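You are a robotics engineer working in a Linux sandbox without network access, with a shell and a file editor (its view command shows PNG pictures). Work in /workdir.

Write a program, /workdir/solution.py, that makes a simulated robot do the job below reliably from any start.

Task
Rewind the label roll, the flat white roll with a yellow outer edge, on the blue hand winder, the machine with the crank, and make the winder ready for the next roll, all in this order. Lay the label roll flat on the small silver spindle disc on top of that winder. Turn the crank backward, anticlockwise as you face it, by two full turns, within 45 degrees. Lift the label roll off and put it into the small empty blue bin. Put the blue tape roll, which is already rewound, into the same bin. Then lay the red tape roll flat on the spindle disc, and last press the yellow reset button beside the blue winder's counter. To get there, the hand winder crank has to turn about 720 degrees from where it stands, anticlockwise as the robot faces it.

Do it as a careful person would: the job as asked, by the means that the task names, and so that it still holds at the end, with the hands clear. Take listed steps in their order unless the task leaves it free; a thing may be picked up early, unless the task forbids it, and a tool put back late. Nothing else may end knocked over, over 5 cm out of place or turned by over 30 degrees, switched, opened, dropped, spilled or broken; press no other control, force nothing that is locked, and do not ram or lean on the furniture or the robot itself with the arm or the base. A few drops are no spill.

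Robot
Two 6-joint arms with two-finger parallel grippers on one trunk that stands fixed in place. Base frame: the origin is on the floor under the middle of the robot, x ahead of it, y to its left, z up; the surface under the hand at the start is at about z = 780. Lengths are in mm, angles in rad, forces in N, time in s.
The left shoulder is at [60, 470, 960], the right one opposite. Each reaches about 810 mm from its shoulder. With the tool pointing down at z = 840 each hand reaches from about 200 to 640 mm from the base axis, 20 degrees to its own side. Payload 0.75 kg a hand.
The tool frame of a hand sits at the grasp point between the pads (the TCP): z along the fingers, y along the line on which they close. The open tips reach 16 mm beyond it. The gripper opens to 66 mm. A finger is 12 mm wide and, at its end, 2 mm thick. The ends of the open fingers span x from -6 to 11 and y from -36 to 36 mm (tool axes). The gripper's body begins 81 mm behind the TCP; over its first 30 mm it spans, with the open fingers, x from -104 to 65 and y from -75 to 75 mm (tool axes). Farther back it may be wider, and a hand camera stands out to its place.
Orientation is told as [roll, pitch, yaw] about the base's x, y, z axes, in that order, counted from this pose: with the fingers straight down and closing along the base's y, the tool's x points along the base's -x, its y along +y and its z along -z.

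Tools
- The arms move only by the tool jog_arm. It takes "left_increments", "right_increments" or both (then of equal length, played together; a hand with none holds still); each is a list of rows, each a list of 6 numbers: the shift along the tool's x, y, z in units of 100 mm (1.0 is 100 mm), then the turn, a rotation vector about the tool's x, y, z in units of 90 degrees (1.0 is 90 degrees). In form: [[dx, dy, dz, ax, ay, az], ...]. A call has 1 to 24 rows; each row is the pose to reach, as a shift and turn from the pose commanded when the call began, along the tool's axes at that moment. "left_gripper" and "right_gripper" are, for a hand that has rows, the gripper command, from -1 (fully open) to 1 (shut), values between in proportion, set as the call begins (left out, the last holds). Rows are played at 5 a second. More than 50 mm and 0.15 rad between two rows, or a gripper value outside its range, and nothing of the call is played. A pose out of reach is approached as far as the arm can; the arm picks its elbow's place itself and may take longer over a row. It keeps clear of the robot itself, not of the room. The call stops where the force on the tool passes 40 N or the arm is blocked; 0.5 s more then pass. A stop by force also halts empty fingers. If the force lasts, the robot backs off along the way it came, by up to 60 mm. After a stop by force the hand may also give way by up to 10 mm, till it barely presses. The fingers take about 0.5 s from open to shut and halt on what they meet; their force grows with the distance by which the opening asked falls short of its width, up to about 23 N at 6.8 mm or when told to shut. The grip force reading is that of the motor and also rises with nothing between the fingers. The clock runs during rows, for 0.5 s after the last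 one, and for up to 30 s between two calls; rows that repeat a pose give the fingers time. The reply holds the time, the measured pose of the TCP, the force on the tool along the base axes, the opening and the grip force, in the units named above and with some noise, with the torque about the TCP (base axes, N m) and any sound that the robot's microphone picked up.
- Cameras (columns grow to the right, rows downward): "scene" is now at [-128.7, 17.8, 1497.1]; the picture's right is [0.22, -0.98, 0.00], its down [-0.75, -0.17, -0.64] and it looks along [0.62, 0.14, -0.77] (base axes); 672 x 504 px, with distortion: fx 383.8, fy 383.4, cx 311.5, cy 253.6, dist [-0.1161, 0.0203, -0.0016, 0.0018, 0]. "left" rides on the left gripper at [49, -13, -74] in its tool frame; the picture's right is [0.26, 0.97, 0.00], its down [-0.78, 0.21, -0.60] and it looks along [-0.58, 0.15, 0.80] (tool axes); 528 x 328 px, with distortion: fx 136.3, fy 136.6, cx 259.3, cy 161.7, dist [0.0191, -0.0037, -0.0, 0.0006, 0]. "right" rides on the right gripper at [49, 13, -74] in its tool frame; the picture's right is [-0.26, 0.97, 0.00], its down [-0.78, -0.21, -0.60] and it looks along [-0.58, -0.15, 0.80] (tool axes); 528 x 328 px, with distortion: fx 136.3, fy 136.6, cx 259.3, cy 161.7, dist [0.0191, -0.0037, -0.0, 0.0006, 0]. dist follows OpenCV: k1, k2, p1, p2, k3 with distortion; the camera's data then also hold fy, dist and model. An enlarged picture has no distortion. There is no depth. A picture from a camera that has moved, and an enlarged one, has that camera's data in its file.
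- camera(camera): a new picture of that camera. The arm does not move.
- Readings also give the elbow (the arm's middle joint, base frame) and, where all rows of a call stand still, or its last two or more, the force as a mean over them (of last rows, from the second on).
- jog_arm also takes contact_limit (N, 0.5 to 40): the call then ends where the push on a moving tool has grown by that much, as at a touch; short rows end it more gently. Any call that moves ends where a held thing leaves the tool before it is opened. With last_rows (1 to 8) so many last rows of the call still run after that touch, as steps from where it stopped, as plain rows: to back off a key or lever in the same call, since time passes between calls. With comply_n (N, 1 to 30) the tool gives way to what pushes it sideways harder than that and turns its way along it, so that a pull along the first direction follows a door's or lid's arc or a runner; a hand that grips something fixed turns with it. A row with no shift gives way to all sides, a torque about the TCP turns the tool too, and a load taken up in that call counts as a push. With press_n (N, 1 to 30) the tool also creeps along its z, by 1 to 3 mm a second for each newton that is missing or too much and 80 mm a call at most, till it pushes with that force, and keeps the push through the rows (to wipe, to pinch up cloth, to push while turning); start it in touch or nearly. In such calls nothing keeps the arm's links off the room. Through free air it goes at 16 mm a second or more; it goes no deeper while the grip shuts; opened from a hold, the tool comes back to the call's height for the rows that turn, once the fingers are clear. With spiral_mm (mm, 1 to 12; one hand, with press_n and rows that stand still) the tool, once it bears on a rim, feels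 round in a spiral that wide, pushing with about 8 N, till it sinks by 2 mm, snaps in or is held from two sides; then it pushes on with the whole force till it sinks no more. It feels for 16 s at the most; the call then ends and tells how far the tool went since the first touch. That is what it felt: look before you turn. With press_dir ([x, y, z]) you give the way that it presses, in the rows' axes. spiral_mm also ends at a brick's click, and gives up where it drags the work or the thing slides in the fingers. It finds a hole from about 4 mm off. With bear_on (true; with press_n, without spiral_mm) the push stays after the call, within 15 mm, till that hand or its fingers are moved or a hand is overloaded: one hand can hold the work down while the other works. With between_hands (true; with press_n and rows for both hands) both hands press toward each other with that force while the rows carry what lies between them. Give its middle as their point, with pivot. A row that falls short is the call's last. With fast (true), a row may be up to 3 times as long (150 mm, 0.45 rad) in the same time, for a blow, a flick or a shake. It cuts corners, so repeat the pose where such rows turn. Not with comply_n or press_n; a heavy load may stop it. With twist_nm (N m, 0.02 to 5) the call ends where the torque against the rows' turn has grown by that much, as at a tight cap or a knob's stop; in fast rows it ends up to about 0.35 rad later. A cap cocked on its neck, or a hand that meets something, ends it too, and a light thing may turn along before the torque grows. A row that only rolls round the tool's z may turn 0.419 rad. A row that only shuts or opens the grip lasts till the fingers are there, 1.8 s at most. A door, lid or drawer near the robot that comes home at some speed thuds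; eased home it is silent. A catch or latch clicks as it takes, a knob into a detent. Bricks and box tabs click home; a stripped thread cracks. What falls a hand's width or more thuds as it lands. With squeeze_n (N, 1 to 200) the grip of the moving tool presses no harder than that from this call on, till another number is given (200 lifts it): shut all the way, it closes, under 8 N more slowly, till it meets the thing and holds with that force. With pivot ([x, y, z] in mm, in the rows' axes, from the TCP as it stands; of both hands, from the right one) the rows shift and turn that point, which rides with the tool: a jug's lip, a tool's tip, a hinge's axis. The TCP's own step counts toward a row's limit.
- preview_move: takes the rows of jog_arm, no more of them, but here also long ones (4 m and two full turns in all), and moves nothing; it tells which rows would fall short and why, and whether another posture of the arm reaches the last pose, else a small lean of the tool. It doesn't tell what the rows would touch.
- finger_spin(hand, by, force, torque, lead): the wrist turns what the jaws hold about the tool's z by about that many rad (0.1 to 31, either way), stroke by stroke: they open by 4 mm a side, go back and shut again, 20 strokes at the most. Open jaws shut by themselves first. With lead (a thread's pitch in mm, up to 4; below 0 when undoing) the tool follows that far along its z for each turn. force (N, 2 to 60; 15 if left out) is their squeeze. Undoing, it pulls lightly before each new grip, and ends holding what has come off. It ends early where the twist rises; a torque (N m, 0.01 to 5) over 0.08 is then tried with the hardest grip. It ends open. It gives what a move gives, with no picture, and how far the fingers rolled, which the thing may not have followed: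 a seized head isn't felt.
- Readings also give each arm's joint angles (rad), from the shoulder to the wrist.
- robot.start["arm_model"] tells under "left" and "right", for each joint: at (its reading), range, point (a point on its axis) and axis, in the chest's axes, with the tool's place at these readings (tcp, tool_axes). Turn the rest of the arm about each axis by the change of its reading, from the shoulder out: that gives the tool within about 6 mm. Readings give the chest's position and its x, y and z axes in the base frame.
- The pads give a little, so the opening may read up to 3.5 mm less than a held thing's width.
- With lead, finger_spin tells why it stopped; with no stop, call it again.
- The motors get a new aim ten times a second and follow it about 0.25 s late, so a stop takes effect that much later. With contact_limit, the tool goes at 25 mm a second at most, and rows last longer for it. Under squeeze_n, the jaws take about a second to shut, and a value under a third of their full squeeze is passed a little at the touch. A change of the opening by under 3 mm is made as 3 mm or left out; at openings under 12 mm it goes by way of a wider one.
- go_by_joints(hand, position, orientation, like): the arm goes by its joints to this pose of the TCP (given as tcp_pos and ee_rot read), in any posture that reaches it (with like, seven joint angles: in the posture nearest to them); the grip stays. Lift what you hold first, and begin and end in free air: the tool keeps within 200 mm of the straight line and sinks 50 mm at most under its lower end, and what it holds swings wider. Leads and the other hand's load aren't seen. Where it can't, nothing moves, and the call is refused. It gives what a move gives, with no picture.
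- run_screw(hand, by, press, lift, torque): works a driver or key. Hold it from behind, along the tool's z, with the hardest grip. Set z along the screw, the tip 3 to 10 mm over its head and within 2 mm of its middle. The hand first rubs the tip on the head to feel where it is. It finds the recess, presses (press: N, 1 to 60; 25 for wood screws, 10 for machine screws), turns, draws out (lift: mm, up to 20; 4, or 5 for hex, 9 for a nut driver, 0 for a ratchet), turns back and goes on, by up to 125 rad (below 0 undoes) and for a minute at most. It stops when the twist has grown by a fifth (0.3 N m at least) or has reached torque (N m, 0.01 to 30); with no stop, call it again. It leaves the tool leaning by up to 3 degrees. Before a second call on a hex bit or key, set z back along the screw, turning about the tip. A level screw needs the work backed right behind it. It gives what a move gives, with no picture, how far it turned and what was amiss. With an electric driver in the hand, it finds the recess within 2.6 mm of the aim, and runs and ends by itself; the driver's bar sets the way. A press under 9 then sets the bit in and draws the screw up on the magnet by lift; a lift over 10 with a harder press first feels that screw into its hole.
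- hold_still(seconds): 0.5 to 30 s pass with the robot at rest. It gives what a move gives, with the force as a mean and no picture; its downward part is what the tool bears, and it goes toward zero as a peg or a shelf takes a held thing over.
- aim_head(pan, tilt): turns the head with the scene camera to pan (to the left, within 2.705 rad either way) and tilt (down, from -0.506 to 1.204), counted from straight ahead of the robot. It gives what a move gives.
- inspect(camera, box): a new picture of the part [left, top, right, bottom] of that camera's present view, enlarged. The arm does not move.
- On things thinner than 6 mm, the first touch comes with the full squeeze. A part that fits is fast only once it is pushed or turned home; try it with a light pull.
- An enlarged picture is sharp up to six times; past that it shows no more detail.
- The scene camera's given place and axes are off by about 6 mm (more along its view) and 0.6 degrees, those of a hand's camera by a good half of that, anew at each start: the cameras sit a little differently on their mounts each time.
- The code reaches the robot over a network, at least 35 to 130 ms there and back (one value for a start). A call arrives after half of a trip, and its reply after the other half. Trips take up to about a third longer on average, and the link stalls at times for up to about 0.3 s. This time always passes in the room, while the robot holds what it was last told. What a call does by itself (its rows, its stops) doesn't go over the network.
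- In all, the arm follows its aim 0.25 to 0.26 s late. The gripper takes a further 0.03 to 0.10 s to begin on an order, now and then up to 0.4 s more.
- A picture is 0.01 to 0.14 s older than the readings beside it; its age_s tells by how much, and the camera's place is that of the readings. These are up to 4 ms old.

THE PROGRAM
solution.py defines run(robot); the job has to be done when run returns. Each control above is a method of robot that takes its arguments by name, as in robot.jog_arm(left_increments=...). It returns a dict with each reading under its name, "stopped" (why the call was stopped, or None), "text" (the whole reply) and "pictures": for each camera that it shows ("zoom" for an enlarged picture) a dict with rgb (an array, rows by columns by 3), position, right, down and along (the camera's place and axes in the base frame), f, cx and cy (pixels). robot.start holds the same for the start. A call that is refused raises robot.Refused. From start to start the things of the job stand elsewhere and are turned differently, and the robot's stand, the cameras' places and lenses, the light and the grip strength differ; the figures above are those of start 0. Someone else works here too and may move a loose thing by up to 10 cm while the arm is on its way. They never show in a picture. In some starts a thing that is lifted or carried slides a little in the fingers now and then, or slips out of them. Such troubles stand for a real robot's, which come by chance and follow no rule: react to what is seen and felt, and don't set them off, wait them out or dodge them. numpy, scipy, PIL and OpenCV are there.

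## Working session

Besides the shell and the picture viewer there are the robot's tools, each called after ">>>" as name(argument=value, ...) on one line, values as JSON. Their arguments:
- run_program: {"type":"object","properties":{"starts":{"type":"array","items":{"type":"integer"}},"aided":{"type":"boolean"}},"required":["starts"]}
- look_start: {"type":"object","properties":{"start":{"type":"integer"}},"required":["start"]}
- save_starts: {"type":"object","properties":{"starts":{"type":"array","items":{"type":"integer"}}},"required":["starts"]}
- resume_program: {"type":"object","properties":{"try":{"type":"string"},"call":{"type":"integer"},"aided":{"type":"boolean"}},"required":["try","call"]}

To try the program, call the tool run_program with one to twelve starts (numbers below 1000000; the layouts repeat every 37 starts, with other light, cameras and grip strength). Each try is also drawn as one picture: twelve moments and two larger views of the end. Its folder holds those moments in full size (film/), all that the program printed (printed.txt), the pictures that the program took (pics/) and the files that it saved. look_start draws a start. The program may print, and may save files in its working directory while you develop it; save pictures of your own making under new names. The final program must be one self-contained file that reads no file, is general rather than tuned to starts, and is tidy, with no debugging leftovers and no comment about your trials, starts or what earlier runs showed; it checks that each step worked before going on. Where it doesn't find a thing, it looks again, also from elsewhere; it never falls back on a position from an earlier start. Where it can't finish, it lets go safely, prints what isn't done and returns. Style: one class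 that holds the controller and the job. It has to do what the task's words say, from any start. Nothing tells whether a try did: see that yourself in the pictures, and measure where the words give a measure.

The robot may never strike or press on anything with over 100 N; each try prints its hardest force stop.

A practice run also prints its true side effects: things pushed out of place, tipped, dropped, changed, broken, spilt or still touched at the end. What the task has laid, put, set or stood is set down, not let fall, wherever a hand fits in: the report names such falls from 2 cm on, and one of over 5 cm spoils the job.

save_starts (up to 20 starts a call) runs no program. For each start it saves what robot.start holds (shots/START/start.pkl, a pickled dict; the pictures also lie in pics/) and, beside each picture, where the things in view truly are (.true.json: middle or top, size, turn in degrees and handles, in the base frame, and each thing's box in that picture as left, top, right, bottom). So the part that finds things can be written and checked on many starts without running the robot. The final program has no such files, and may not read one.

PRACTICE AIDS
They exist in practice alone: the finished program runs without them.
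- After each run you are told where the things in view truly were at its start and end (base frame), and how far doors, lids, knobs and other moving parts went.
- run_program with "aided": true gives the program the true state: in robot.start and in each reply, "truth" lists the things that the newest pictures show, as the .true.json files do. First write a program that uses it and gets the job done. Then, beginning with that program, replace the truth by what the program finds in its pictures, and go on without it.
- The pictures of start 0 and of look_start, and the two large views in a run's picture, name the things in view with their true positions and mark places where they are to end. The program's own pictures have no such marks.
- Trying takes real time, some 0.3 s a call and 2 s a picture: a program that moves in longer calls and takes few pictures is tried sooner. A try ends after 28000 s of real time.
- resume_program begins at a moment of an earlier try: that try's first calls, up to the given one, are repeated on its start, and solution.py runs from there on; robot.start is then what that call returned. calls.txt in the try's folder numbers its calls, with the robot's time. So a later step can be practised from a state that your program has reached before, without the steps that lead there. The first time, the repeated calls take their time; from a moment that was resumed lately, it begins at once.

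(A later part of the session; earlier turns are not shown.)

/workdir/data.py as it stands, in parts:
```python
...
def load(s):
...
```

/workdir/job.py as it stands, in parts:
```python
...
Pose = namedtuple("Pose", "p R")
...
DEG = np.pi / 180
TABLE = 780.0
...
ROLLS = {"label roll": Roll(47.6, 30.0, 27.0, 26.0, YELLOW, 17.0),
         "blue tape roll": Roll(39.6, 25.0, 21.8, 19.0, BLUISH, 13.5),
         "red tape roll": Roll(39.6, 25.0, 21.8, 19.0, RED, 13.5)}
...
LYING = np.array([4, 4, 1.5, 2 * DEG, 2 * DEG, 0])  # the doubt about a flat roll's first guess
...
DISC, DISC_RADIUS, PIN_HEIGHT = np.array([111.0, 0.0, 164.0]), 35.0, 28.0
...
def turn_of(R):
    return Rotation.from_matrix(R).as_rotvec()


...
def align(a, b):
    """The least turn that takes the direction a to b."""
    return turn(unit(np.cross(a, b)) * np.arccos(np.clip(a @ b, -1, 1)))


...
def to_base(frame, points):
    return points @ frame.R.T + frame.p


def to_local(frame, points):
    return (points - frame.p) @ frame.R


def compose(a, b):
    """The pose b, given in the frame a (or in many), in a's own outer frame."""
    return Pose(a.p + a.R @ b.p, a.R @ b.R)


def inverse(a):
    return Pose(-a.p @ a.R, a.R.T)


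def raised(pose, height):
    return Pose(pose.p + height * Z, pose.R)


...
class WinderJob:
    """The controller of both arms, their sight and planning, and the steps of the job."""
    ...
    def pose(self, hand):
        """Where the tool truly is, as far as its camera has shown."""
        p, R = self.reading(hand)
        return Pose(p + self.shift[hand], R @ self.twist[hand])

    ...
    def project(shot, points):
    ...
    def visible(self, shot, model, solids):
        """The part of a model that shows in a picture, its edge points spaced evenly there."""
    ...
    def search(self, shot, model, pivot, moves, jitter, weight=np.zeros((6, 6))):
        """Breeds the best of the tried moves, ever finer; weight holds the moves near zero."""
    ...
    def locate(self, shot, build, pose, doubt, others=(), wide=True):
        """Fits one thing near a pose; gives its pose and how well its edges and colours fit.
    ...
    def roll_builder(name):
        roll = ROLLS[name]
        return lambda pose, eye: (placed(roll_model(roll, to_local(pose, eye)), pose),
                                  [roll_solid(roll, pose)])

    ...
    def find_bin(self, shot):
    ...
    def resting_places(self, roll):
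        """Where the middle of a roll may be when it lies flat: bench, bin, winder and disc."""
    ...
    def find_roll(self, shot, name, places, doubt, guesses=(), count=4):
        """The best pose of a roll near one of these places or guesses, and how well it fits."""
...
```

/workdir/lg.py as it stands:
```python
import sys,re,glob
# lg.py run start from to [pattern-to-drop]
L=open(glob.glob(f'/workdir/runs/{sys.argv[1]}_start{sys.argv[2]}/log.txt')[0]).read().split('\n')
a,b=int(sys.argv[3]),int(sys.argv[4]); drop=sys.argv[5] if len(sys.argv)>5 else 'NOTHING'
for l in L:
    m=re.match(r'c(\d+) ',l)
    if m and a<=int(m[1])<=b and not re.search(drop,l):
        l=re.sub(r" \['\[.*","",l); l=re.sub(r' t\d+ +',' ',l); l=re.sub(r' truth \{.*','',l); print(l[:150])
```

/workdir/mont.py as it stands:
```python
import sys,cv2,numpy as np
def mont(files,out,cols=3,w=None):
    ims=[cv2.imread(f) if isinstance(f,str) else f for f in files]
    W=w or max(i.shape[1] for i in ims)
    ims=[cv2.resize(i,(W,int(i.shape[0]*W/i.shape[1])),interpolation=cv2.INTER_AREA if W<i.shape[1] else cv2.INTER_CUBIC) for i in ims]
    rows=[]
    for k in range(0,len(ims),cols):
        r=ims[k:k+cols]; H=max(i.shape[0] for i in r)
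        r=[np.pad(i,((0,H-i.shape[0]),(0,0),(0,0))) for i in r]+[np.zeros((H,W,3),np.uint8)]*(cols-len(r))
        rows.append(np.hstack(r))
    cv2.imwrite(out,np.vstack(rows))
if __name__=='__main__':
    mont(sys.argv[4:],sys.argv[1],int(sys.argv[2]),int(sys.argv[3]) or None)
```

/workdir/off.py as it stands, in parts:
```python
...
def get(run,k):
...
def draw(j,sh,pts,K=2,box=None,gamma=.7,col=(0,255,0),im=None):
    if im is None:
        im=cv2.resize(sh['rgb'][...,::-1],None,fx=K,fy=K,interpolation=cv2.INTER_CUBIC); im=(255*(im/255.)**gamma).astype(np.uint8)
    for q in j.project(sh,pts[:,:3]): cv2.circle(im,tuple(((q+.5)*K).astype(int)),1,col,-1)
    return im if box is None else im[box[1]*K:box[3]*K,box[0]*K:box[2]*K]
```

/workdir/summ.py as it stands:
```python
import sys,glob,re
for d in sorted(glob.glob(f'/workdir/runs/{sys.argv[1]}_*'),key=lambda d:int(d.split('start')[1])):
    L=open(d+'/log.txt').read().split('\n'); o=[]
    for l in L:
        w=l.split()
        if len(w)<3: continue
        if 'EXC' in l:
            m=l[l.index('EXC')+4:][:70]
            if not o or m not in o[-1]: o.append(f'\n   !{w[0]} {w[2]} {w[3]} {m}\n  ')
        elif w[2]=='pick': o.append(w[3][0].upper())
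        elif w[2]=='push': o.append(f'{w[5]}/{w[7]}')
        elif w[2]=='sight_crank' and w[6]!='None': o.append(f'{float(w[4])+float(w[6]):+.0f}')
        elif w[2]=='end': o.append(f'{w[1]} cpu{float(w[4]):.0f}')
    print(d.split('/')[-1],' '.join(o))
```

```bash
cd /workdir && grep -n "find_roll #1[0-9] label\|find_roll #2[0-9] label" runs/012_start27/log.txt | cut -c1-170 | head -20; grep -n "find_winder\|push\|corr" runs/012_start27/log.txt | cut -c1-150 | head -30; python3 - <<'E'
from off import *
ims=[]
for r,k in(('012_start27',14),('012_start27',26),('012_start36',14),('012_start4',50)):
    j,sh,tr=get(r,k)
    n='label roll' if k<40 else 'red tape roll'
    P=Pose(to_base(j.winder,DISC+Z*ROLLS[n].height/2),np.eye(3))
    m,so=j.roll_builder(n)(P,sh['frame'].p); m=j.visible(sh,m,so)
    c=j.project(sh,P.p[None])[0].astype(int)
    b=(max(c[0]-60,0),max(c[1]-50,0),max(c[0]-60,0)+120,max(c[1]-50,0)+100)
    ims.append(draw(j,sh,m.edges,K=4,box=b))
    print(r,k,j.winder.p,j.rolls[n].p,[ (t['name'],t.get('centre')) for t in tr if 'roll' in t['name'] and t.get('centre',[0,0,0])[2]>900],[ (t['name'],t.get('centre') or t.get('top')) for t in tr if 'hand winder' in t['name']][:3])
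cv2.imwrite('v/a.png',np.vstack([np.hstack(ims[:2]),np.hstack(ims[2:])]))
E
```

```text
30:c26 t38    find_roll #10 label roll [330 61 795][2 -1 -100] 0.79 ['[0.79 0.80]', '[0.79 0.80]', '[0.09 0.63]']
61:c51 t70   find_roll #14 label roll [747 355 944][-11 8 0] 0.89 ['[0.89 0.95]', '[0.39 0.76]', '[0.49 0.28]']
68:c54 t80    find_roll #15 label roll [792 310 947][-3 -2 0] 0.29 ['[0.29 0.40]', '[0.33 0.27]', '[0.28 0.24]']
75:c57 t86   find_roll #16 label roll [750 359 945][-7 5 -0] 0.64 ['[0.64 0.87]', '[0.48 0.28]', '[0.61 0.22]']
82:c60 t94    find_roll #17 label roll [784 307 951][3 0 -0] 0.29 ['[0.29 0.41]', '[0.34 0.26]', '[0.23 0.24]']
89:c63 t100   find_roll #18 label roll [750 359 944][-7 5 -0] 0.64 ['[0.64 0.87]', '[0.62 0.22]', '[0.49 0.28]']
96:c66 t109    find_roll #19 label roll [782 308 952][0 1 -0] 0.27 ['[0.27 0.41]', '[0.33 0.28]', '[0.25 0.25]']
103:c69 t115   find_roll #20 label roll [747 355 944][-11 8 0] 0.88 ['[0.88 0.95]', '[0.62 0.22]', '[0.48 0.28]']
110:c72 t124    find_roll #21 label roll [781 320 955][-1 1 0] 0.30 ['[0.30 0.38]', '[0.32 0.27]', '[0.28 0.25]']
117:c75 t130   find_roll #22 label roll [750 359 945][-6 5 -0] 0.62 ['[0.62 0.88]', '[0.48 0.28]', '[0.60 0.22]']
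124:c78 t140    find_roll #23 label roll [824 256 931][-3 5 0] 0.00 ['[0.32 0.28]', '[0.23 0.36]', '[0.27 0.25]']
131:c81 t146   find_roll #24 label roll [747 355 944][-11 8 0] 0.88 ['[0.88 0.95]', '[0.48 0.28]', '[0.60 0.22]']
138:c84 t156    find_roll #25 label roll [711 338 958][-7 12 -0] 0.94 ['[0.94 0.31]', '[0.31 0.37]', '[0.29 0.24]']
146:c87 t161   find_roll #26 label roll [740 353 948][-11 11 20] 0.90 ['[0.90 0.95]', '[0.63 0.87]', '[0.63 0.22]']
153:c90 t171    find_roll #27 label roll [727 346 945][-11 9 10] 0.93 ['[0.93 0.46]', '[0.76 0.49]', '[0.31 0.27]']
157:c95 t175    find_roll #28 label roll [739 354 948][-12 9 10] 0.82 ['[0.82 0.87]', '[0.46 0.76]', '[0.43 0.55]']
7:c13 t11  find_winder #4 [598 331 780][0 0 1] [0.63 0.93]
14:c17 t20  corr l [19.6 -11.8 2.9] [-0.4 -1.9 -1.3] shift [19.6 -11.8 2.9] tw [0.8 -2.0 1.1]
27:c23 t35    corr l [-12.1 -7.4 -0.3] [3.1 -4.2 0.0] shift [7.5 -19.2 2.6] tw [-2.1 1.7 3.3]
31:c26 t38    corr l [1.1 1.1 -1.3] [0.6 0.1 0.0] shift [8.6 -18.1 1.3] tw [-2.0 2.3 3.1]
40:c34 t51    corr l [-3.8 -6.2 8.1] [3.6 -2.8 1.6] shift [4.7 -24.3 9.4] tw [-5.2 -1.1 3.8]
45:c37 t54    corr l [-0.7 2.1 1.7] [0.0 -0.4 0.2] shift [4.1 -22.2 11.0] tw [-5.3 -1.6 3.6]
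54:c45 t61    push #13 got 11.1 of 35 truth {'hand winder crank': -0.1, 'hand winder reset button': -0.0, 'hand winder spindle': -0.5}
139:c84 t156    corr l [12.0 11.4 -16.3] [-3.8 -3.5 1.2] shift [16.1 -10.8 -5.3] tw [-1.8 -3.7 0.2]
154:c90 t171    corr l [14.3 8.3 1.7] [-0.8 0.4 0.0] shift [30.4 -2.5 -3.6] tw [-1.3 -3.2 -0.3]
158:c95 t175    corr l [1.5 -1.0 0.4] [0.2 0.4 -0.1] shift [31.9 -3.4 -3.2] tw [-1.5 -2.8 -0.1]
167:c105 t185    corr l [-2.7 -14.9 0.3] [6.0 2.6 -1.6] shift [29.1 -18.3 -2.9] tw [-4.8 -0.2 5.2]
172:c108 t187    corr l [-0.8 2.3 4.1] [-1.2 -0.1 -0.4] shift [28.4 -16.0 1.2] tw [-3.6 -0.2 4.7]
181:c118 t196    push #31 got 12.7 of 35 truth {'hand winder crank': -0.4, 'hand winder reset button': -0.0, 'hand winder spindle': -2.7}
196:c128 t214   corr l [-10.5 2.3 1.0] [-5.7 -2.7 0.8] shift [17.9 -13.7 2.2] tw [0.8 -2.4 0.6]
199:c130 t216   corr l [1.7 -5.5 -0.4] [1.3 0.2 1.5] shift [19.6 -19.2 1.8] tw [-1.0 -1.6 0.0]
205:c138 t231   corr l [-2.1 0.9 -0.9] [-0.8 0.2 -1.0] shift [17.5 -18.3 0.9] tw [0.2 -2.1 0.5]
211:c146 t249   corr l [1.3 0.2 -2.2] [-0.2 -0.1 -0.1] shift [18.8 -18.0 -1.3] tw [0.4 -2.3 0.4]
217:c155 t270   corr l [0.4 -0.5 0.9] [-0.1 0.3 0.4] shift [19.1 -18.6 -0.4] tw [0.4 -1.8 0.2]
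223:c163 t289   corr l [-0.1 1.0 1.0] [-0.5 -0.5 0.3] shift [19.0 -17.5 0.6] tw [0.6 -1.9 -0.5]
229:c171 t305   corr l [1.2 -1.3 0.8] [0.7 0.7 0.6] shift [20.2 -18.9 1.4] tw [-0.0 -1.0 -0.1]
235:c179 t323   corr l [-1.4 0.6 -2.3] [-0.0 -0.3 -1.2] shift [18.8 -18.3 -0.8] tw [0.3 -2.1 0.5]
241:c188 t343   corr l [-0.7 -0.0 0.7] [-0.3 0.3 0.1] shift [18.1 -18.3 -0.2] tw [0.6 -1.8 0.5]
247:c196 t362   corr l [1.4 1.4 1.9] [0.0 -0.2 0.3] shift [19.5 -16.9 1.8] tw [0.4 -1.8 0.1]
268:c210 t387    corr l [-0.2 7.2 2.5] [1.3 -1.6 0.1] shift [19.3 -9.6 4.3] tw [-1.3 -2.6 1.1]
272:c213 t389    corr l [0.7 -0.6 -0.6] [0.1 -0.5 0.0] shift [20.0 -10.2 3.7] tw [-1.6 -3.0 1.2]
290:c231 t410    push #49 got 19.7 of 43 truth {'hand winder crank': -721.4, 'hand winder reset button': -0.0, 'hand winder spindle': -4328.3}
305:c240 t430    corr r [-3.2 -5.1 -1.3] [-0.1 -1.8 -0.0] shift [10.5 -13.4 0.7] tw [1.8 0.4 -0.4]
309:c246 t435    corr r [1.0 -0.1 0.2] [0.4 -0.0 0.0] shift [11.5 -13.5 0.9] tw [1.9 -0.0 -0.4]
318:c255 t448    corr r [2.5 12.0 2.6] [-3.7 0.5 1.6] shift [14.0 -1.5 3.6] tw [5.2 0.6 -2.7]
323:c259 t452    corr r [0.1 -0.4 2.5] [-0.1 0.1 -0.4] shift [14.1 -1.9 6.1] tw [5.4 0.6 -2.3]
012_start27 14 [598.32 330.53 780.  ] [711.09 336.79 956.01] [('tag roll', [705.0, 354.0, 955.0]), ('slot liner former creasing roller', [710.0, -500.0, 950.0])] [('hand winder spindle', [690.0, 340.0, 944.0]), ('hand winder crank', [539.0, 340.0, 900.0]), ('hand winder reset button', [566.0, 115.0, 860.0])]
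012_start27 26 [598.32 330.53 780.  ] [727.03 345.58 943.76] [('tag roll', [705.0, 354.0, 955.0]), ('slot liner former creasing roller', [710.0, -500.0, 950.0])] [('hand winder spindle', [690.0, 340.0, 944.0]), ('hand winder crank', [539.0, 340.0, 900.0]), ('hand winder reset button', [566.0, 115.0, 860.0])]
012_start36 14 [606.2  354.91 780.  ] [717.72 355.57 969.65] [('tag roll', [691.0, 342.0, 957.0]), ('slot liner former creasing roller', [710.0, -500.0, 950.0])] [('hand winder spindle', [690.0, 340.0, 944.0]), ('hand winder crank', [539.0, 340.0, 900.0]), ('hand winder reset button', [566.0, 115.0, 860.0])]
012_start4 50 [561.95 380.47 780.  ] [673.87 376.84 953.87] [('tape roll', [688.0, 385.0, 953.0]), ('slot liner former creasing roller', [710.0, -450.0, 950.0])] [('hand winder spindle', [690.0, 390.0, 944.0]), ('hand winder crank', [539.0, 383.0, 899.0]), ('hand winder reset button', [566.0, 165.0, 860.0])]
```

View /workdir/v/a.png

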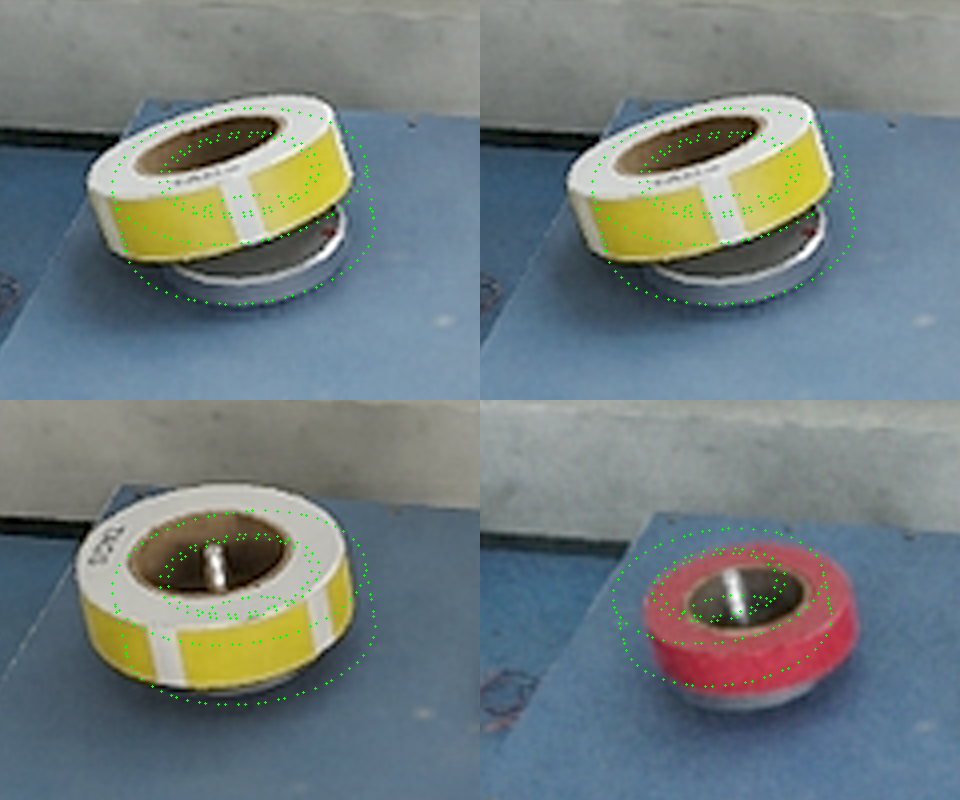

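```bash
cd /workdir && python3 lg.py 012 27 26 52 'NOTHING' | cut -c1-140; cat > t9.py <<'E'
# believed vs true roll place relative to the disc at each picture of a put on the disc
from off import *
import sys,re
for d in sorted(glob.glob(f'/workdir/runs/{sys.argv[1]}_start*'),key=lambda d:int(d.split('start')[1])):
    K=len(glob.glob(d+'/raw/*')); o=[]; prev=None; n=0
    for k in range(5,K):
        raw,st,tr=pickle.load(open(f'{d}/raw/{k:03d}.pkl','rb'))
        if not tr or not st['winder']: continue
        S=[t for t in tr if t['name']=='hand winder spindle']
        if S: sp=np.array(S[0].get('top') or S[0]['centre'])
        R=[np.array(t['centre']) for t in tr if t['name'] in('tag roll','tape roll') and t['centre'][2]>935 and np.linalg.norm(np.array(t['centre'])-sp)<70]
        if st['load'] and R:
            j=WinderJob.__new__(WinderJob); j.__dict__.update(st); h=j.load.hand
            b=to_local(j.winder,compose(j.pose(h),inverse(j.load.grip)).p)-DISC
            prev=f'#{k} {j.load.name[0]} bel{b.round()} true{R[0]-sp}'
        elif prev and R:
            n+=1
            if n<5: print(d[-7:],prev,'-> after',R[0]-sp)
            prev=None
        elif not R: prev=None
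E
python3 t9.py 012
```

```text
c26 find_roll #10 label roll [330 61 795][2 -1 -100] 0.79
c26 corr l [1.1 1.1 -1.3] [0.6 0.1 0.0] shift [8.6 -18.1 1.3] tw [-2.0 2.3 3.1]
c27 move l [366 56 840] err [0.3 0.3 -1.9] 0.2d n 1 F [14 -11 -7]
c28 move l [366 56 809] err [-1.7 -0.6 1.4] 0.3d n 1 F [4 -2 5]
c29 gap l 0 -> 16.7
c30 move l [366 56 859] err [-0.1 0.2 -1.5] 0.6d n 1 F [-2 0 -10]
c31 load #11 [0.76 0.73] d [0.2 -2.7 0.5] [-0.4 -0.9 0.0] grip [-0.0 38.9 13.8] gap 16.7
c31 put 
c33 travel l [702 373 1021] err [-1.1 0.2 -3.8] tilt 37 q [-0.18 0.59 0.99 0.24 0.92 -0.48] r559 trim [0 -5 3 -8 2 7]
c34 load #12 [0.79 0.83] d [-2.2 1.8 0.1] [-0.1 -0.6 -0.0] grip [2.4 37.1 13.7] gap 15.0
c34 corr l [-3.8 -6.2 8.1] [3.6 -2.8 1.6] shift [4.7 -24.3 9.4] tw [-5.2 -1.1 3.8]
c34 sight_well #12 [0.39 0.50 0.25]
c35 move l [705 372 1009] err [-1.1 0.9 -1.7] 0.5d n 1 F [-27 3 -7]
c36 move l [705 372 1009] err [0.9 -0.2 -0.8] 0.6d n 1 F [-28 5 -7]
c37 load #13 [0.81 0.82] d [-0.6 -0.3 0.4] [-0.1 0.1 -0.0] grip [3.0 37.3 13.4] gap 15.0
c37 corr l [-0.7 2.1 1.7] [0.0 -0.4 0.2] shift [4.1 -22.2 11.0] tw [-5.3 -1.6 3.6]
c37 sight_well #13 [0.53 0.57 0.50]
c38 move l [705 372 1008] err [-0.7 -0.3 -0.4] 0.1d n 1 F [-14 3 -1]
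c39 move l [705 372 980] err [-0.3 -0.4 -0.7] 0.4d n 1 F [5 0 6]
c40 move l [705 372 976] err [0.6 -0.8 -0.4] 0.6d n 1 F [24 -3 6]
c41 move l [705 372 972] err [1.5 -0.4 3.1] 0.7d n 1 F [25 -4 10]
c42 move l [705 372 968] err [1.4 1.6 2.8] 0.8d n 1 F [7 -0 8]
c43 move l [705 372 964] err [1.4 2.1 5.2] 1.0d n 1 F [21 -2 13]
c44 move l [705 372 960] err [1.5 2.2 8.9] 1.0d n 1 F [15 -1 13]
c45 push #13 got 11.1 of 35
c46 gap l 29 -> 29.1
c47 move l [707 374 989] err [-1.0 -1.9 -4.5] 0.7d n 1 F [13 -2 -5]
c48 move l [706 372 1020] err [-0.5 -2.4 -4.5] 0.6d n 1 F [-9 1 -9]
c48 bring label roll disc
c49 travel l [320 500 1000] err [-0.8 0.4 8.1] tilt 15 q [0.31 -0.47 2.26 -0.15 1.11 0.20] r311 trim [-0 5 2 2 -1 -0]
c51 find_bin #14 [424 -134 780][-0 -0 84]
c51 find_roll #14 label roll [747 355 944][-11 8 0] 0.89
c51 find_roll #14 blue tape roll [567 -18 790][1 -1 0] 0.69
c51 find_roll #14 red tape roll [674 -163 790][-1 -1 -0] 0.87
c51 destinations #14 disc[709 332]0+1/47397 bench[386 68]10+0/0 bench[436 49]9+0/0 bench[385 118]10+0/1 bench[697 -18]1065+1058/632 bench[56
c51 pick label roll
c52 gap l 39 -> 39.1
_start4 #13 l bel[-0.  3. 53.] true[-4.  4. 49.] -> after [-3.  4. 13.]
_start4 #49 r bel[-1. -3. 49.] true[-3. -2. 50.] -> after [-2. -5.  9.]
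_start4 #58 r bel[-0. -2. 47.] true[-3. -5. 47.] -> after [ 0. -6.  9.]
_start4 #66 r bel[-2. -2. 48.] true[-4. -4. 46.] -> after [-2. -6.  9.]
_start9 #13 l bel[-1. -3. 59.] true[-6. -3. 60.] -> after [-2. -2. 13.]
_start9 #19 l bel[-0.  2. 53.] true[-11.   4.  67.] -> after [ 2.  3. 13.]
_start9 #64 r bel[-2. -3. 53.] true[-4. -3. 54.] -> after [-6.  2.  9.]
start16 #13 l bel[-1.  3. 50.] true[-2.  4. 48.] -> after [ 4.  1. 13.]
start16 #52 r bel[-1. -3. 52.] true[-5. -3. 51.] -> after [-2. -1.  9.]
start16 #74 r bel[-0.  3. 49.] true[-1.  5. 48.] -> after [-1.  4.  9.]
start24 #13 l bel[-1.  4. 54.] true[ 0.  4. 51.] -> after [ 0.  4. 13.]
start24 #58 r bel[-1. -2. 48.] true[-1. -2. 47.] -> after [-2. -3.  9.]
start25 #13 l bel[-0.  3. 53.] true[ 3. -3. 41.] -> after [ 6. -2. 13.]
start25 #52 r bel[-1. -2. 47.] true[-5. -2. 46.] -> after [-1.  0.  9.]
start26 #13 l bel[-1. -2. 54.] true[-4. -1. 53.] -> after [-1. -3. 13.]
start26 #59 r bel[-1. -3. 51.] true[-6. -3. 50.] -> after [-2. -3.  9.]
start27 #13 l bel[ 0.  3. 50.] true[12. 14. 49.] -> after [15. 14. 11.]
start27 #31 l bel[-0.  5. 50.] true[-12.   9.  60.] -> after [-9.  5. 13.]
start27 #72 r bel[-0.  3. 52.] true[ 6.  5. 47.] -> after [-3.  3.  9.]
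start27 #83 r bel[-0.  3. 52.] true[-5.  3. 50.] -> after [1. 2. 9.]
start29 #13 l bel[-1.  2. 51.] true[-2.  5. 47.] -> after [ 3.  3. 13.]
start29 #64 r bel[-1. -5. 52.] true[-3. -3. 51.] -> after [-2. -3.  9.]
start29 #70 r bel[-1. -4. 46.] true[-3. -3. 45.] -> after [-3. -4.  9.]
start29 #76 r bel[-2. -3. 46.] true[-6. -3. 45.] -> after [-3. -3.  9.]
start30 #13 l bel[-1.  3. 49.] true[-4.  4. 46.] -> after [ 5.  1. 13.]
start30 #59 r bel[-0.  3. 45.] true[-3.  5. 45.] -> after [0. 5. 9.]
start31 #13 l bel[-1.  4. 50.] true[ 1.  6. 44.] -> after [ 7.  5. 13.]
start31 #54 r bel[ 0.  2. 47.] true[-3.  3. 46.] -> after [3. 6. 9.]
start34 #15 l bel[-0.  4. 56.] true[-6. -1. 58.] -> after [ 1.  3. 13.]
start34 #51 r bel[-0.  3. 51.] true[-3.  5. 49.] -> after [-1.  4.  9.]
start36 #13 l bel[-1.  4. 58.] true[ 4.  6. 51.] -> after [ 1.  2. 13.]
start36 #19 l bel[ 0.  2. 55.] true[ 2.  4. 52.] -> after [ 3.  3. 13.]
start36 #25 l bel[-1.  4. 51.] true[ 0.  5. 48.] -> after [-1.  2. 13.]
start36 #66 r bel[ 1.  3. 50.] true[13.  8. 42.] -> after [3. 6. 9.]
```

```bash
cd /workdir && python3 - <<'E'
import cv2,numpy as np
ims=[cv2.imread(f'runs/012_start{s}/ov/{k:03d}.jpg') for s,k in((27,12),(27,13),(4,12),(36,66))]
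ims=[(255*(i/255.)**.75).astype(np.uint8)[:,100:956] for i in ims]
cv2.imwrite('v/a.png',np.vstack([np.hstack(ims[:2]),np.hstack(ims[2:])]))
E
grep -h "sight_well" runs/012_start{4,9,16,24,25,26,27,29,30,31,34,36}/log.txt | grep -E "#(12|13) " | cut -c1-80
```

```text
c34 t50    sight_well #12 [0.76 0.75 0.72]
c41 t56    sight_well #13 [0.81 0.81 0.81]
c34 t51    sight_well #12 [0.71 0.72 0.71]
c39 t55    sight_well #13 [0.73 0.72 0.73]
c37 t57    sight_well #12 [0.72 0.72 0.71]
c40 t59    sight_well #13 [0.70 0.70 0.71]
c35 t54    sight_well #12 [0.72 0.72 0.76]
c38 t57    sight_well #13 [0.75 0.75 0.74]
c34 t53    sight_well #12 [0.53 0.52 0.52]
c42 t59    sight_well #13 [0.59 0.59 0.59]
c33 t50    sight_well #12 [0.70 0.79 0.79]
c38 t54    sight_well #13 [0.78 0.78 0.78]
c34 t51    sight_well #12 [0.39 0.50 0.25]
c37 t54    sight_well #13 [0.53 0.57 0.50]
c34 t48    sight_well #12 [0.71 0.70 0.49]
c38 t52    sight_well #13 [0.70 0.70 0.70]
c34 t48    sight_well #12 [0.69 0.69 0.69]
c37 t51    sight_well #13 [0.69 0.69 0.70]
c35 t53    sight_well #12 [0.60 0.56 0.57]
c41 t58    sight_well #13 [0.65 0.65 0.65]
c34 t53    sight_well #12 [0.55 0.54 0.49]
c38 t56    sight_well #13 [0.70 0.71 0.72]
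```

View /workdir/v/a.png

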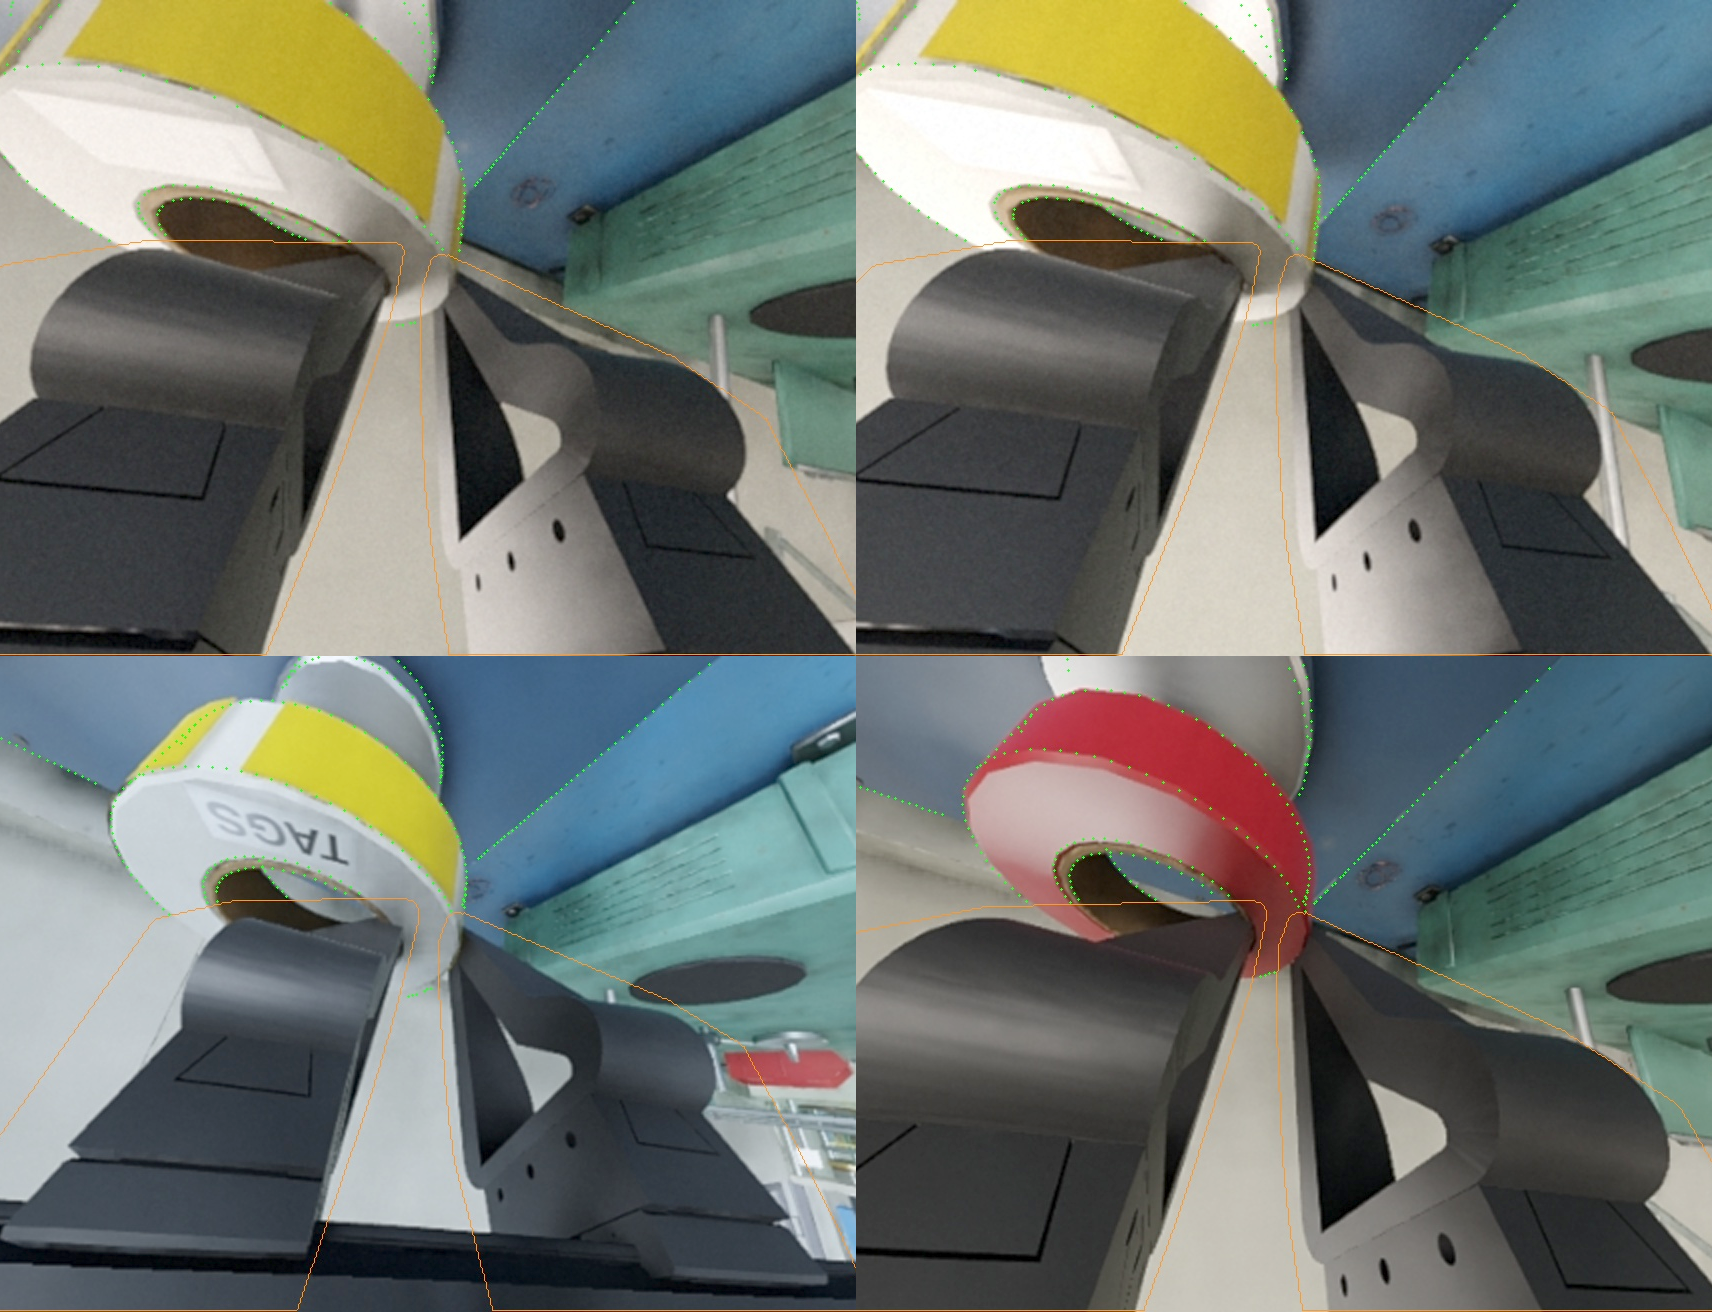

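```bash
cd /workdir && ls runs/012_start9 | head -20
cat > t10.py <<'E'
from off import *
import sys,re
def one(d):
    L=open(d+'/log.txt').read()
    kw=int(re.search(r'find_winder #(\d+)',L)[1]); ks=int(re.search(r'find_bin #(\d+)',L)[1])
    j,close,tr=get(d,kw); j2,sv,tr2=get(d,ks)
    if not tr2: return ''
    pose=j2.winder; j.winder=pose
    _,s0=j.locate(close,j.build_winder,pose,np.array([1,1,0,0,0,.001]),wide=False)
    seen,s1=j.locate(close,j.build_winder,pose,np.array([8,8,8,1*DEG,1*DEG,1*DEG]))
    seen,s1=j.locate(close,j.build_winder,seen,np.array([8,8,8,1*DEG,1*DEG,1*DEG]),wide=False)
    eye=close['frame'].p; R=align(seen.R[:,2],Z); E=Pose(eye-R@eye,R); W=compose(E,seen); E=raised(E,TABLE-W.p[2]); W=compose(E,seen)
    sp=[t for t in tr2+tr if t['name']=='hand winder spindle'][0]; Wt=np.array(sp.get('top') or sp['centre'])-DISC
    o=f"{d.split('start')[1]:>3} sc{s0[0]:.2f}->{s1[0]:.2f} tilt{turn_of(R)[:2]/DEG} dz{(to_base(E,eye)-eye)[2]:.0f} W{(pose.p-Wt)[:2].round()}->{(W.p-Wt)[:2].round()} yaw{turn_of(pose.R)[2]/DEG:.1f}->{turn_of(W.R)[2]/DEG:.1f}"
    for frame,Wp in((sv['frame'],pose),(compose(E,sv['frame']),W)):
        sh=dict(sv,frame=frame); j2.winder=Wp; j2.rolls={}; o+='\n       '
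        j2.bin=j2.find_bin(sh)
        B=[t for t in tr2 if t['name']=='wound bin'][0]; o+=f" bin{((j2.bin.p-Wp.p)-(B['centre']-Wt))[:2].round()}"
        for n in ROLLS:
            p,m=j2.find_roll(sh,n,j2.resting_places(ROLLS[n]),LYING)
            c=min([np.array(t['centre']) for t in tr2 if 'roll' in t['name'] and 'centre' in t],key=lambda c:np.linalg.norm(c-p.p))
            o+=f" {n[0]}{((p.p-Wp.p)-(c-Wt)).round()}{m:.2f}"
    return o
if __name__=='__main__':
    from multiprocessing import Pool
    for o in Pool(2).map(one,sorted(glob.glob('/workdir/runs/012_start*'),key=lambda d:int(d.split('start')[1]))): print(o)
E
time python3 t10.py
```

```text
calls.txt
film
film.png
log.txt
ov
pics
printed.txt
raw
solution.py
  4 sc0.50->0.70 tilt[ 0.71 -0.51] dz1 W[-17. -10.]->[ 2. -1.] yaw-0.2->-1.2
        bin[5. 7.] l[ 7.  3. -2.]0.85 b[0. 1. 0.]0.75 r[-3.  3. -0.]0.83
        bin[-5.  6.] l[-3.  4. -1.]0.86 b[-5.  2.  0.]0.74 r[-9.  2.  0.]0.84
  9 sc0.67->0.73 tilt[0.11 0.02] dz-6 W[ 5. -1.]->[-1. -1.] yaw-0.4->-1.4
        bin[-11.   2.] l[-5.  3. -1.]0.85 b[-8.  1.  1.]0.65 r[-11.   0.   0.]0.86
        bin[-10.   5.] l[-4.  4. -1.]0.84 b[-9.  3.  0.]0.65 r[-13.   3.   0.]0.85
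 16 sc0.63->0.79 tilt[ 0.33 -0.1 ] dz3 W[-3. 13.]->[ 5. 18.] yaw-0.1->-0.4
        bin[-1.  3.] l[ 6.  0. -2.]0.80 b[3. 2. 0.]0.77 r[ 2.  5. -0.]0.85
        bin[-7.  2.] l[ 1. -0. -1.]0.81 b[-0.  1. -0.]0.77 r[-2.  4.  0.]0.84
 24 sc0.57->0.78 tilt[ 1.04 -0.57] dz0 W[-20.  -5.]->[1. 6.] yaw0.7->-0.6
        bin[10.  2.] l[ 9. -0. -1.]0.79 b[5. 2. 0.]0.71 r[ 3.  3. -1.]0.88
        bin[-2.  6.] l[-0.  2. -1.]0.80 b[-3.  3.  1.]0.70 r[-4.  4. -0.]0.89
 25 sc0.61->0.75 tilt[0.82 0.58] dz9 W[1. 3.]->[ 3. 12.] yaw0.3->-0.5
        bin[6. 3.] l[ 6. -1. -2.]0.80 b[4. 2. 0.]0.68 r[ 5.  2. -0.]0.82
        bin[-0.  3.] l[-0.  1. -1.]0.82 b[-2.  2.  0.]0.68 r[-3.  3.  0.]0.82
 26 sc0.58->0.75 tilt[-0.01  0.82] dz-7 W[26.  7.]->[-4.  5.] yaw-0.1->0.0
        bin[-10.  -3.] l[-12.  -2.   1.]0.80 b[-6. -3.  1.]0.66 r[-1. -3.  1.]0.87
        bin[1. 1.] l[ 1. -1. -1.]0.79 b[-0.  1.  1.]0.69 r[0. 2. 0.]0.87
 27 sc0.63->0.77 tilt[1.2  0.59] dz-11 W[19. -9.]->[-1. -1.] yaw0.6->-1.1
        bin[-5. -4.] l[-7. -1.  0.]0.81 b[-2. -4.  1.]0.70 r[ 2. -9.  1.]0.87
        bin[-6.  5.] l[-3.  3. -1.]0.77 b[-7.  2.  1.]0.71 r[-10.   3.   0.]0.87
 29 sc0.68->0.73 tilt[0.87 0.32] dz0 W[5. 5.]->[ 3. 15.] yaw0.3->-0.6
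        bin[3. 2.] l[ 2.  1. -1.]0.90 b[2. 2. 1.]0.69 r[ 4.  2. -0.]0.86
        bin[-0.  4.] l[ 0.  2. -1.]0.89 b[-4.  4.  1.]0.70 r[-5.  4.  0.]0.86
 30 sc0.79->0.77 tilt[ 0.66 -0.38] dz-12 W[-1.  2.]->[-2.  9.] yaw-0.1->-0.8
        bin[-8. -1.] l[-2.  1.  0.]0.87 b[-2.  0.  1.]0.71 r[-3.  0.  1.]0.84
        bin[-9.  2.] l[-0.  1. -1.]0.86 b[-3.  2.  1.]0.73 r[-5.  3. -0.]0.83
 31 sc0.58->0.80 tilt[-0.3  -0.22] dz-17 W[12. 15.]->[-2.  8.] yaw-0.6->-0.7
        bin[-14.  -3.] l[-10.   1.   1.]0.84 b[-8. -0.  1.]0.78 r[-11.  -2.   1.]0.72
        bin[-5.  3.] l[-2.  2. -1.]0.83 b[-4.  2.  1.]0.80 r[-6.  3.  1.]0.76
 34 sc0.55->0.77 tilt[ 0.84 -0.41] dz1 W[-15.  -6.]->[3. 5.] yaw0.2->-0.9
        bin[8. 6.] l[ 8.  2. -1.]0.85 b[2. 0. 0.]0.81 r[ 0.  5. -0.]0.87
        bin[-3.  5.] l[-1.  2. -1.]0.87 b[-4.  2.  0.]0.82 r[-8.  4.  0.]0.87
 36 sc0.45->0.60 tilt[-0.5   2.35] dz23 W[27. 15.]->[-6.  8.] yaw-0.5->0.2
        bin[-11.  -9.] l[-16.  -4.   2.]0.86 b[-7. -2.  1.]0.78 r[-3. -6.  1.]0.78
        bin[-8. -7.] l[-10.  -3.   2.]0.85 b[-7. -2.  1.]0.77 r[-6. -6.  1.]0.79
real	0m40.020s
user	1m14.140s
sys	0m4.903s
```

```bash
cd /workdir && python3 summ.py 012 | grep -B1 -E "wind" | cut -c1-200 | head -40; grep -n "REPLY" runs/012_start{24,25,29}/log.txt | cut -c1-200 | head -20; sed -n 1,5p runs/012_start24/calls.txt | cut -c1-400
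```

```text
012_start24 L 10.7/35 -1 +2 +2 +3 -8 
   !c97 wind #21 Retry('stopped in row 12 (left hand): the force on the tool passed its
--
012_start25 L 0.3/35 -4 +0 +1 -4 
   !c90 wind #20 Retry('stopped in row 20 (left hand): the force on the tool passed its
--
012_start29 L 3.7/35 -3 +0 +3 -1 
   !c84 wind #20 Retry('stopped in row 14 (left hand): the force on the tool passed its
   -6 -1 +2 +1 
   !c122 wind #27 Retry('stopped in row 24 (left hand): the force on the tool passed its
   +0 
   !c136 wind #31 Retry('stopped in row 15 (left hand): the force on the tool passed its
runs/012_start24/log.txt:100:c97 t162   REPLY jog_arm stopped in row 12 (left hand): the force on the tool passed its limit at 40 N (the readings are from after the stop); the commanded pose is now th
runs/012_start24/log.txt:383:c344 t515   REPLY jog_arm stopped in row 3 (left hand): the force on the tool passed its limit at 40 N (the readings are from after the stop); the commanded pose is now th
runs/012_start25/log.txt:92:c90 t140   REPLY jog_arm stopped in row 20 (left hand): the force on the tool passed its limit at 40 N (the readings are from after the stop); the commanded pose is now the
runs/012_start29/log.txt:92:c84 t130   REPLY jog_arm stopped in row 14 (left hand): the force on the tool passed its limit at 40 N (the readings are from after the stop); the commanded pose is now the
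runs/012_start29/log.txt:132:c122 t203   REPLY jog_arm stopped in row 24 (left hand): the force on the tool passed its limit at 40 N (the readings are from after the stop); the commanded pose is now t
runs/012_start29/log.txt:154:c136 t229   REPLY jog_arm stopped in row 15 (left hand): the force on the tool passed its limit at 40 N (the readings are from after the stop); the commanded pose is now t
runs/012_start29/log.txt:256:c227 t352    REPLY jog_arm stopped in row 6 (right hand): the held thing left the tool; the commanded pose is now the measured one
runs/012_start29/log.txt:757:c649 t876    REPLY jog_arm stopped in row 5 (left hand): the force on the tool passed its limit at 40 N (the readings are from after the stop); the commanded pose is now t
1 0.8 s go_by_joints
2 3.9 s jog_arm
3 4.7 s go_by_joints
4 5.4 s jog_arm
5 5.5 s camera
```

```bash
cd /workdir && python3 lg.py 012 29 76 138 'find_|bring|destin|travel' | cut -c1-130; python3 lg.py 012 24 90 103 'find_|bring|destin|travel' | cut -c1-130;  python3 lg.py 012 25 84 96 'find_|bring|destin|travel' | cut -c1-130; grep -h "crank.*truth\|look_at" runs/012_start29/log.txt | cut -c1-70 | head -16
```

```text
c78 gap l 46 -> 45.6
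c79 move l [500 331 849] err [1.7 -2.2 0.7] 0.7d n 1 F [12 -3 -9]
c81 corr l [-2.3 2.4 2.4] [0.1 0.8 -0.5] shift [6.7 -5.0 4.2] tw [-1.7 -3.7 1.7]
c81 sight_crank #20 215 truth -216.2 [0.73 0.81 0.67 0.78 0.79 0.79 0.81]
c82 move l [507 311 822] err [-0.0 -0.1 -0.0] 0.6d n 1 F [3 -4 5]
c83 gap l 0 -> 17.6
c84 REPLY jog_arm stopped in row 14 (left hand): the force on the tool passed its limit at 40 N (the readings are from after the s
c84 wind #20 EXC Retry('stopped in row 14 (left hand): the force on the tool passed its limit at 40 N (the readings are from after
c84 withdraw 
c85 gap l 36 -> 35.6
c86 move l [499 292 911] err [2.7 -0.7 9.7] 1.6d n 1 F [15 -5 -4]
c86 wind 
c90 look_at_crank #22 272 truth -272.7 []
c91 gap l 46 -> 45.6
c93 corr l [-0.9 2.1 0.0] [-0.0 0.9 0.2] shift [5.8 -2.8 4.2] tw [-1.6 -2.8 1.8]
c93 sight_well #23 [0.81 0.81 0.80]
c94 move l [491 277 898] err [1.5 -0.4 -0.7] 0.4d n 1 F [-0 -1 5]
c95 corr l [-2.6 -2.6 -2.7] [0.2 -1.6 0.0] shift [3.1 -5.4 1.6] tw [-2.0 -4.2 1.4]
c95 sight_crank #24 267 truth -272.7 [0.82 0.75 0.72 0.83 0.78 0.77 0.83]
c96 move l [507 289 865] err [1.0 -1.0 1.0] 0.6d n 1 F [-13 8 2]
c97 gap l 0 -> 17.1
c100 gap l 46 -> 45.6
c101 move l [495 323 940] err [0.0 0.3 1.8] 0.4d n 1 F [16 -3 -5]
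c103 corr l [4.1 0.9 4.1] [-0.3 0.5 1.3] shift [7.2 -4.5 5.7] tw [-2.0 -3.0 0.7]
c103 sight_crank #25 325 truth -326.4 [0.63 0.65 0.78 0.68 0.73 0.73 0.76]
c104 move l [507 311 912] err [-0.2 1.4 -1.5] 0.3d n 1 F [15 -12 -4]
c105 gap l 0 -> 17.8
c108 gap l 46 -> 46.1
c109 move l [497 400 938] err [-0.4 -1.4 2.1] 0.8d n 1 F [14 -0 -5]
c111 corr l [0.3 -0.0 0.2] [0.2 0.4 -0.7] shift [7.5 -4.5 5.8] tw [-1.9 -3.1 1.5]
c111 sight_crank #26 408 truth -406.3 [0.74 0.64 0.63 0.65 0.71 0.71 0.76]
c112 move l [506 383 904] err [-0.1 0.5 -1.4] 0.4d n 1 F [1 -2 5]
c113 gap l 0 -> 16.8
c116 gap l 46 -> 45.8
c117 move l [500 405 860] err [-2.6 -0.1 1.7] 0.5d n 1 F [13 1 -8]
c119 corr l [1.5 -1.4 -2.6] [-0.1 -0.5 -0.6] shift [9.0 -5.9 3.2] tw [-1.8 -3.9 1.5]
c119 sight_crank #27 492 truth -491.0 [0.77 0.73 0.67 0.77 0.73 0.77 0.75]
c120 move l [506 383 830] err [0.7 -0.5 -0.4] 0.3d n 1 F [-10 4 5]
c121 gap l 0 -> 18.6
c122 REPLY jog_arm stopped in row 24 (left hand): the force on the tool passed its limit at 40 N (the readings are from after the 
c122 wind #27 EXC Retry('stopped in row 24 (left hand): the force on the tool passed its limit at 40 N (the readings are from afte
c122 withdraw 
c123 gap l 36 -> 36.0
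c124 move l [506 334 859] err [3.2 0.2 12.2] 2.4d n 1 F [13 -2 -7]
c124 wind 
c128 look_at_crank #29 569 truth -568.8 []
c129 gap l 46 -> 46.1
c131 corr l [-2.2 0.2 1.6] [-0.1 0.3 0.3] shift [6.8 -5.7 4.8] tw [-1.6 -3.5 1.5]
c131 sight_well #30 [0.78 0.78 0.78]
c132 move l [491 292 839] err [1.1 -0.9 -1.6] 0.2d n 1 F [3 -4 5]
c133 corr l [0.8 -0.8 0.2] [0.1 0.2 0.1] shift [7.6 -6.5 5.0] tw [-1.7 -3.3 1.6]
c133 sight_crank #31 569 truth -568.8 [0.81 0.74 0.69 0.78 0.76 0.79 0.80]
c134 move l [507 316 818] err [-0.3 -0.4 1.0] 0.2d n 1 F [4 -4 5]
c135 gap l 0 -> 18.8
c136 REPLY jog_arm stopped in row 15 (left hand): the force on the tool passed its limit at 40 N (the readings are from after the 
c136 wind #31 EXC Retry('stopped in row 15 (left hand): the force on the tool passed its limit at 40 N (the readings are from afte
c136 withdraw 
c137 gap l 36 -> 36.1
c138 move l [499 290 907] err [2.5 0.4 8.6] 1.1d n 1 F [14 -6 -4]
c138 wind 
c91 gap l 46 -> 46.1
c92 move l [465 261 927] err [-0.2 0.3 1.3] 0.3d n 1 F [14 -4 -8]
c94 corr l [-5.8 -8.3 -4.1] [0.6 -2.4 1.2] shift [-35.7 -21.2 1.8] tw [-1.5 -0.5 -0.0]
c94 sight_crank #21 310 truth -318.5 [0.77 0.65 0.70 0.71 0.75 0.73 0.74]
c95 move l [482 240 902] err [-0.2 1.0 -1.6] 0.4d n 1 F [14 -14 -4]
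c96 gap l 0 -> 15.1
c97 REPLY jog_arm stopped in row 12 (left hand): the force on the tool passed its limit at 40 N (the readings are from after the s
c97 wind #21 EXC Retry('stopped in row 12 (left hand): the force on the tool passed its limit at 40 N (the readings are from after
c97 withdraw 
c98 gap l 36 -> 35.6
c99 move l [469 292 944] err [3.4 -3.5 11.6] 1.5d n 1 F [3 -1 -8]
c99 wind 
c103 look_at_crank #23 374 truth -381.8 []
c84 gap l 46 -> 45.5
c85 move l [497 334 858] err [0.0 -0.6 0.8] 0.6d n 1 F [14 -2 -8]
c87 corr l [-2.8 1.1 0.5] [-0.2 0.2 0.1] shift [5.2 0.4 4.2] tw [-2.3 -3.1 -1.8]
c87 sight_crank #20 222 truth -225.8 [0.81 0.79 0.71 0.80 0.78 0.82 0.80]
c88 move l [503 303 826] err [-1.1 1.1 -1.2] 0.6d n 1 F [-13 9 4]
c89 gap l 0 -> 18.7
c90 REPLY jog_arm stopped in row 20 (left hand): the force on the tool passed its limit at 40 N (the readings are from after the s
c90 wind #20 EXC Retry('stopped in row 20 (left hand): the force on the tool passed its limit at 40 N (the readings are from after
c90 withdraw 
c91 gap l 36 -> 36.2
c92 move l [500 310 934] err [2.1 -0.5 9.7] 2.0d n 1 F [16 -4 -4]
c92 wind 
c96 look_at_crank #22 293 truth -295.7 []
c14 t11  look_at_crank #5 -1 truth -0.0 []
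c52 t66   look_at_crank #15 0 truth -0.7 []
c57 t76   sight_crank #17 -2 truth -0.7 [0.80 0.76 0.70 0.81 0.77 0.78
c65 t90   sight_crank #18 48 truth -47.8 [0.71 0.63 0.65 0.65 0.74 0.7
c73 t107   sight_crank #19 135 truth -132.1 [0.77 0.72 0.68 0.75 0.74 
c81 t125   sight_crank #20 215 truth -216.2 [0.73 0.81 0.67 0.78 0.79 
c90 t139   look_at_crank #22 272 truth -272.7 []
c95 t150   sight_crank #24 267 truth -272.7 [0.82 0.75 0.72 0.83 0.78 
c103 t164   sight_crank #25 325 truth -326.4 [0.63 0.65 0.78 0.68 0.73
c111 t180   sight_crank #26 408 truth -406.3 [0.74 0.64 0.63 0.65 0.71
c119 t198   sight_crank #27 492 truth -491.0 [0.77 0.73 0.67 0.77 0.73
c128 t214   look_at_crank #29 569 truth -568.8 []
c133 t225   sight_crank #31 569 truth -568.8 [0.81 0.74 0.69 0.78 0.76
c142 t239   look_at_crank #33 626 truth -627.1 []
c147 t248   sight_crank #35 626 truth -627.1 [0.81 0.68 0.74 0.77 0.81
c155 t262   sight_crank #36 680 truth -676.0 [0.80 0.69 0.75 0.78 0.81
```

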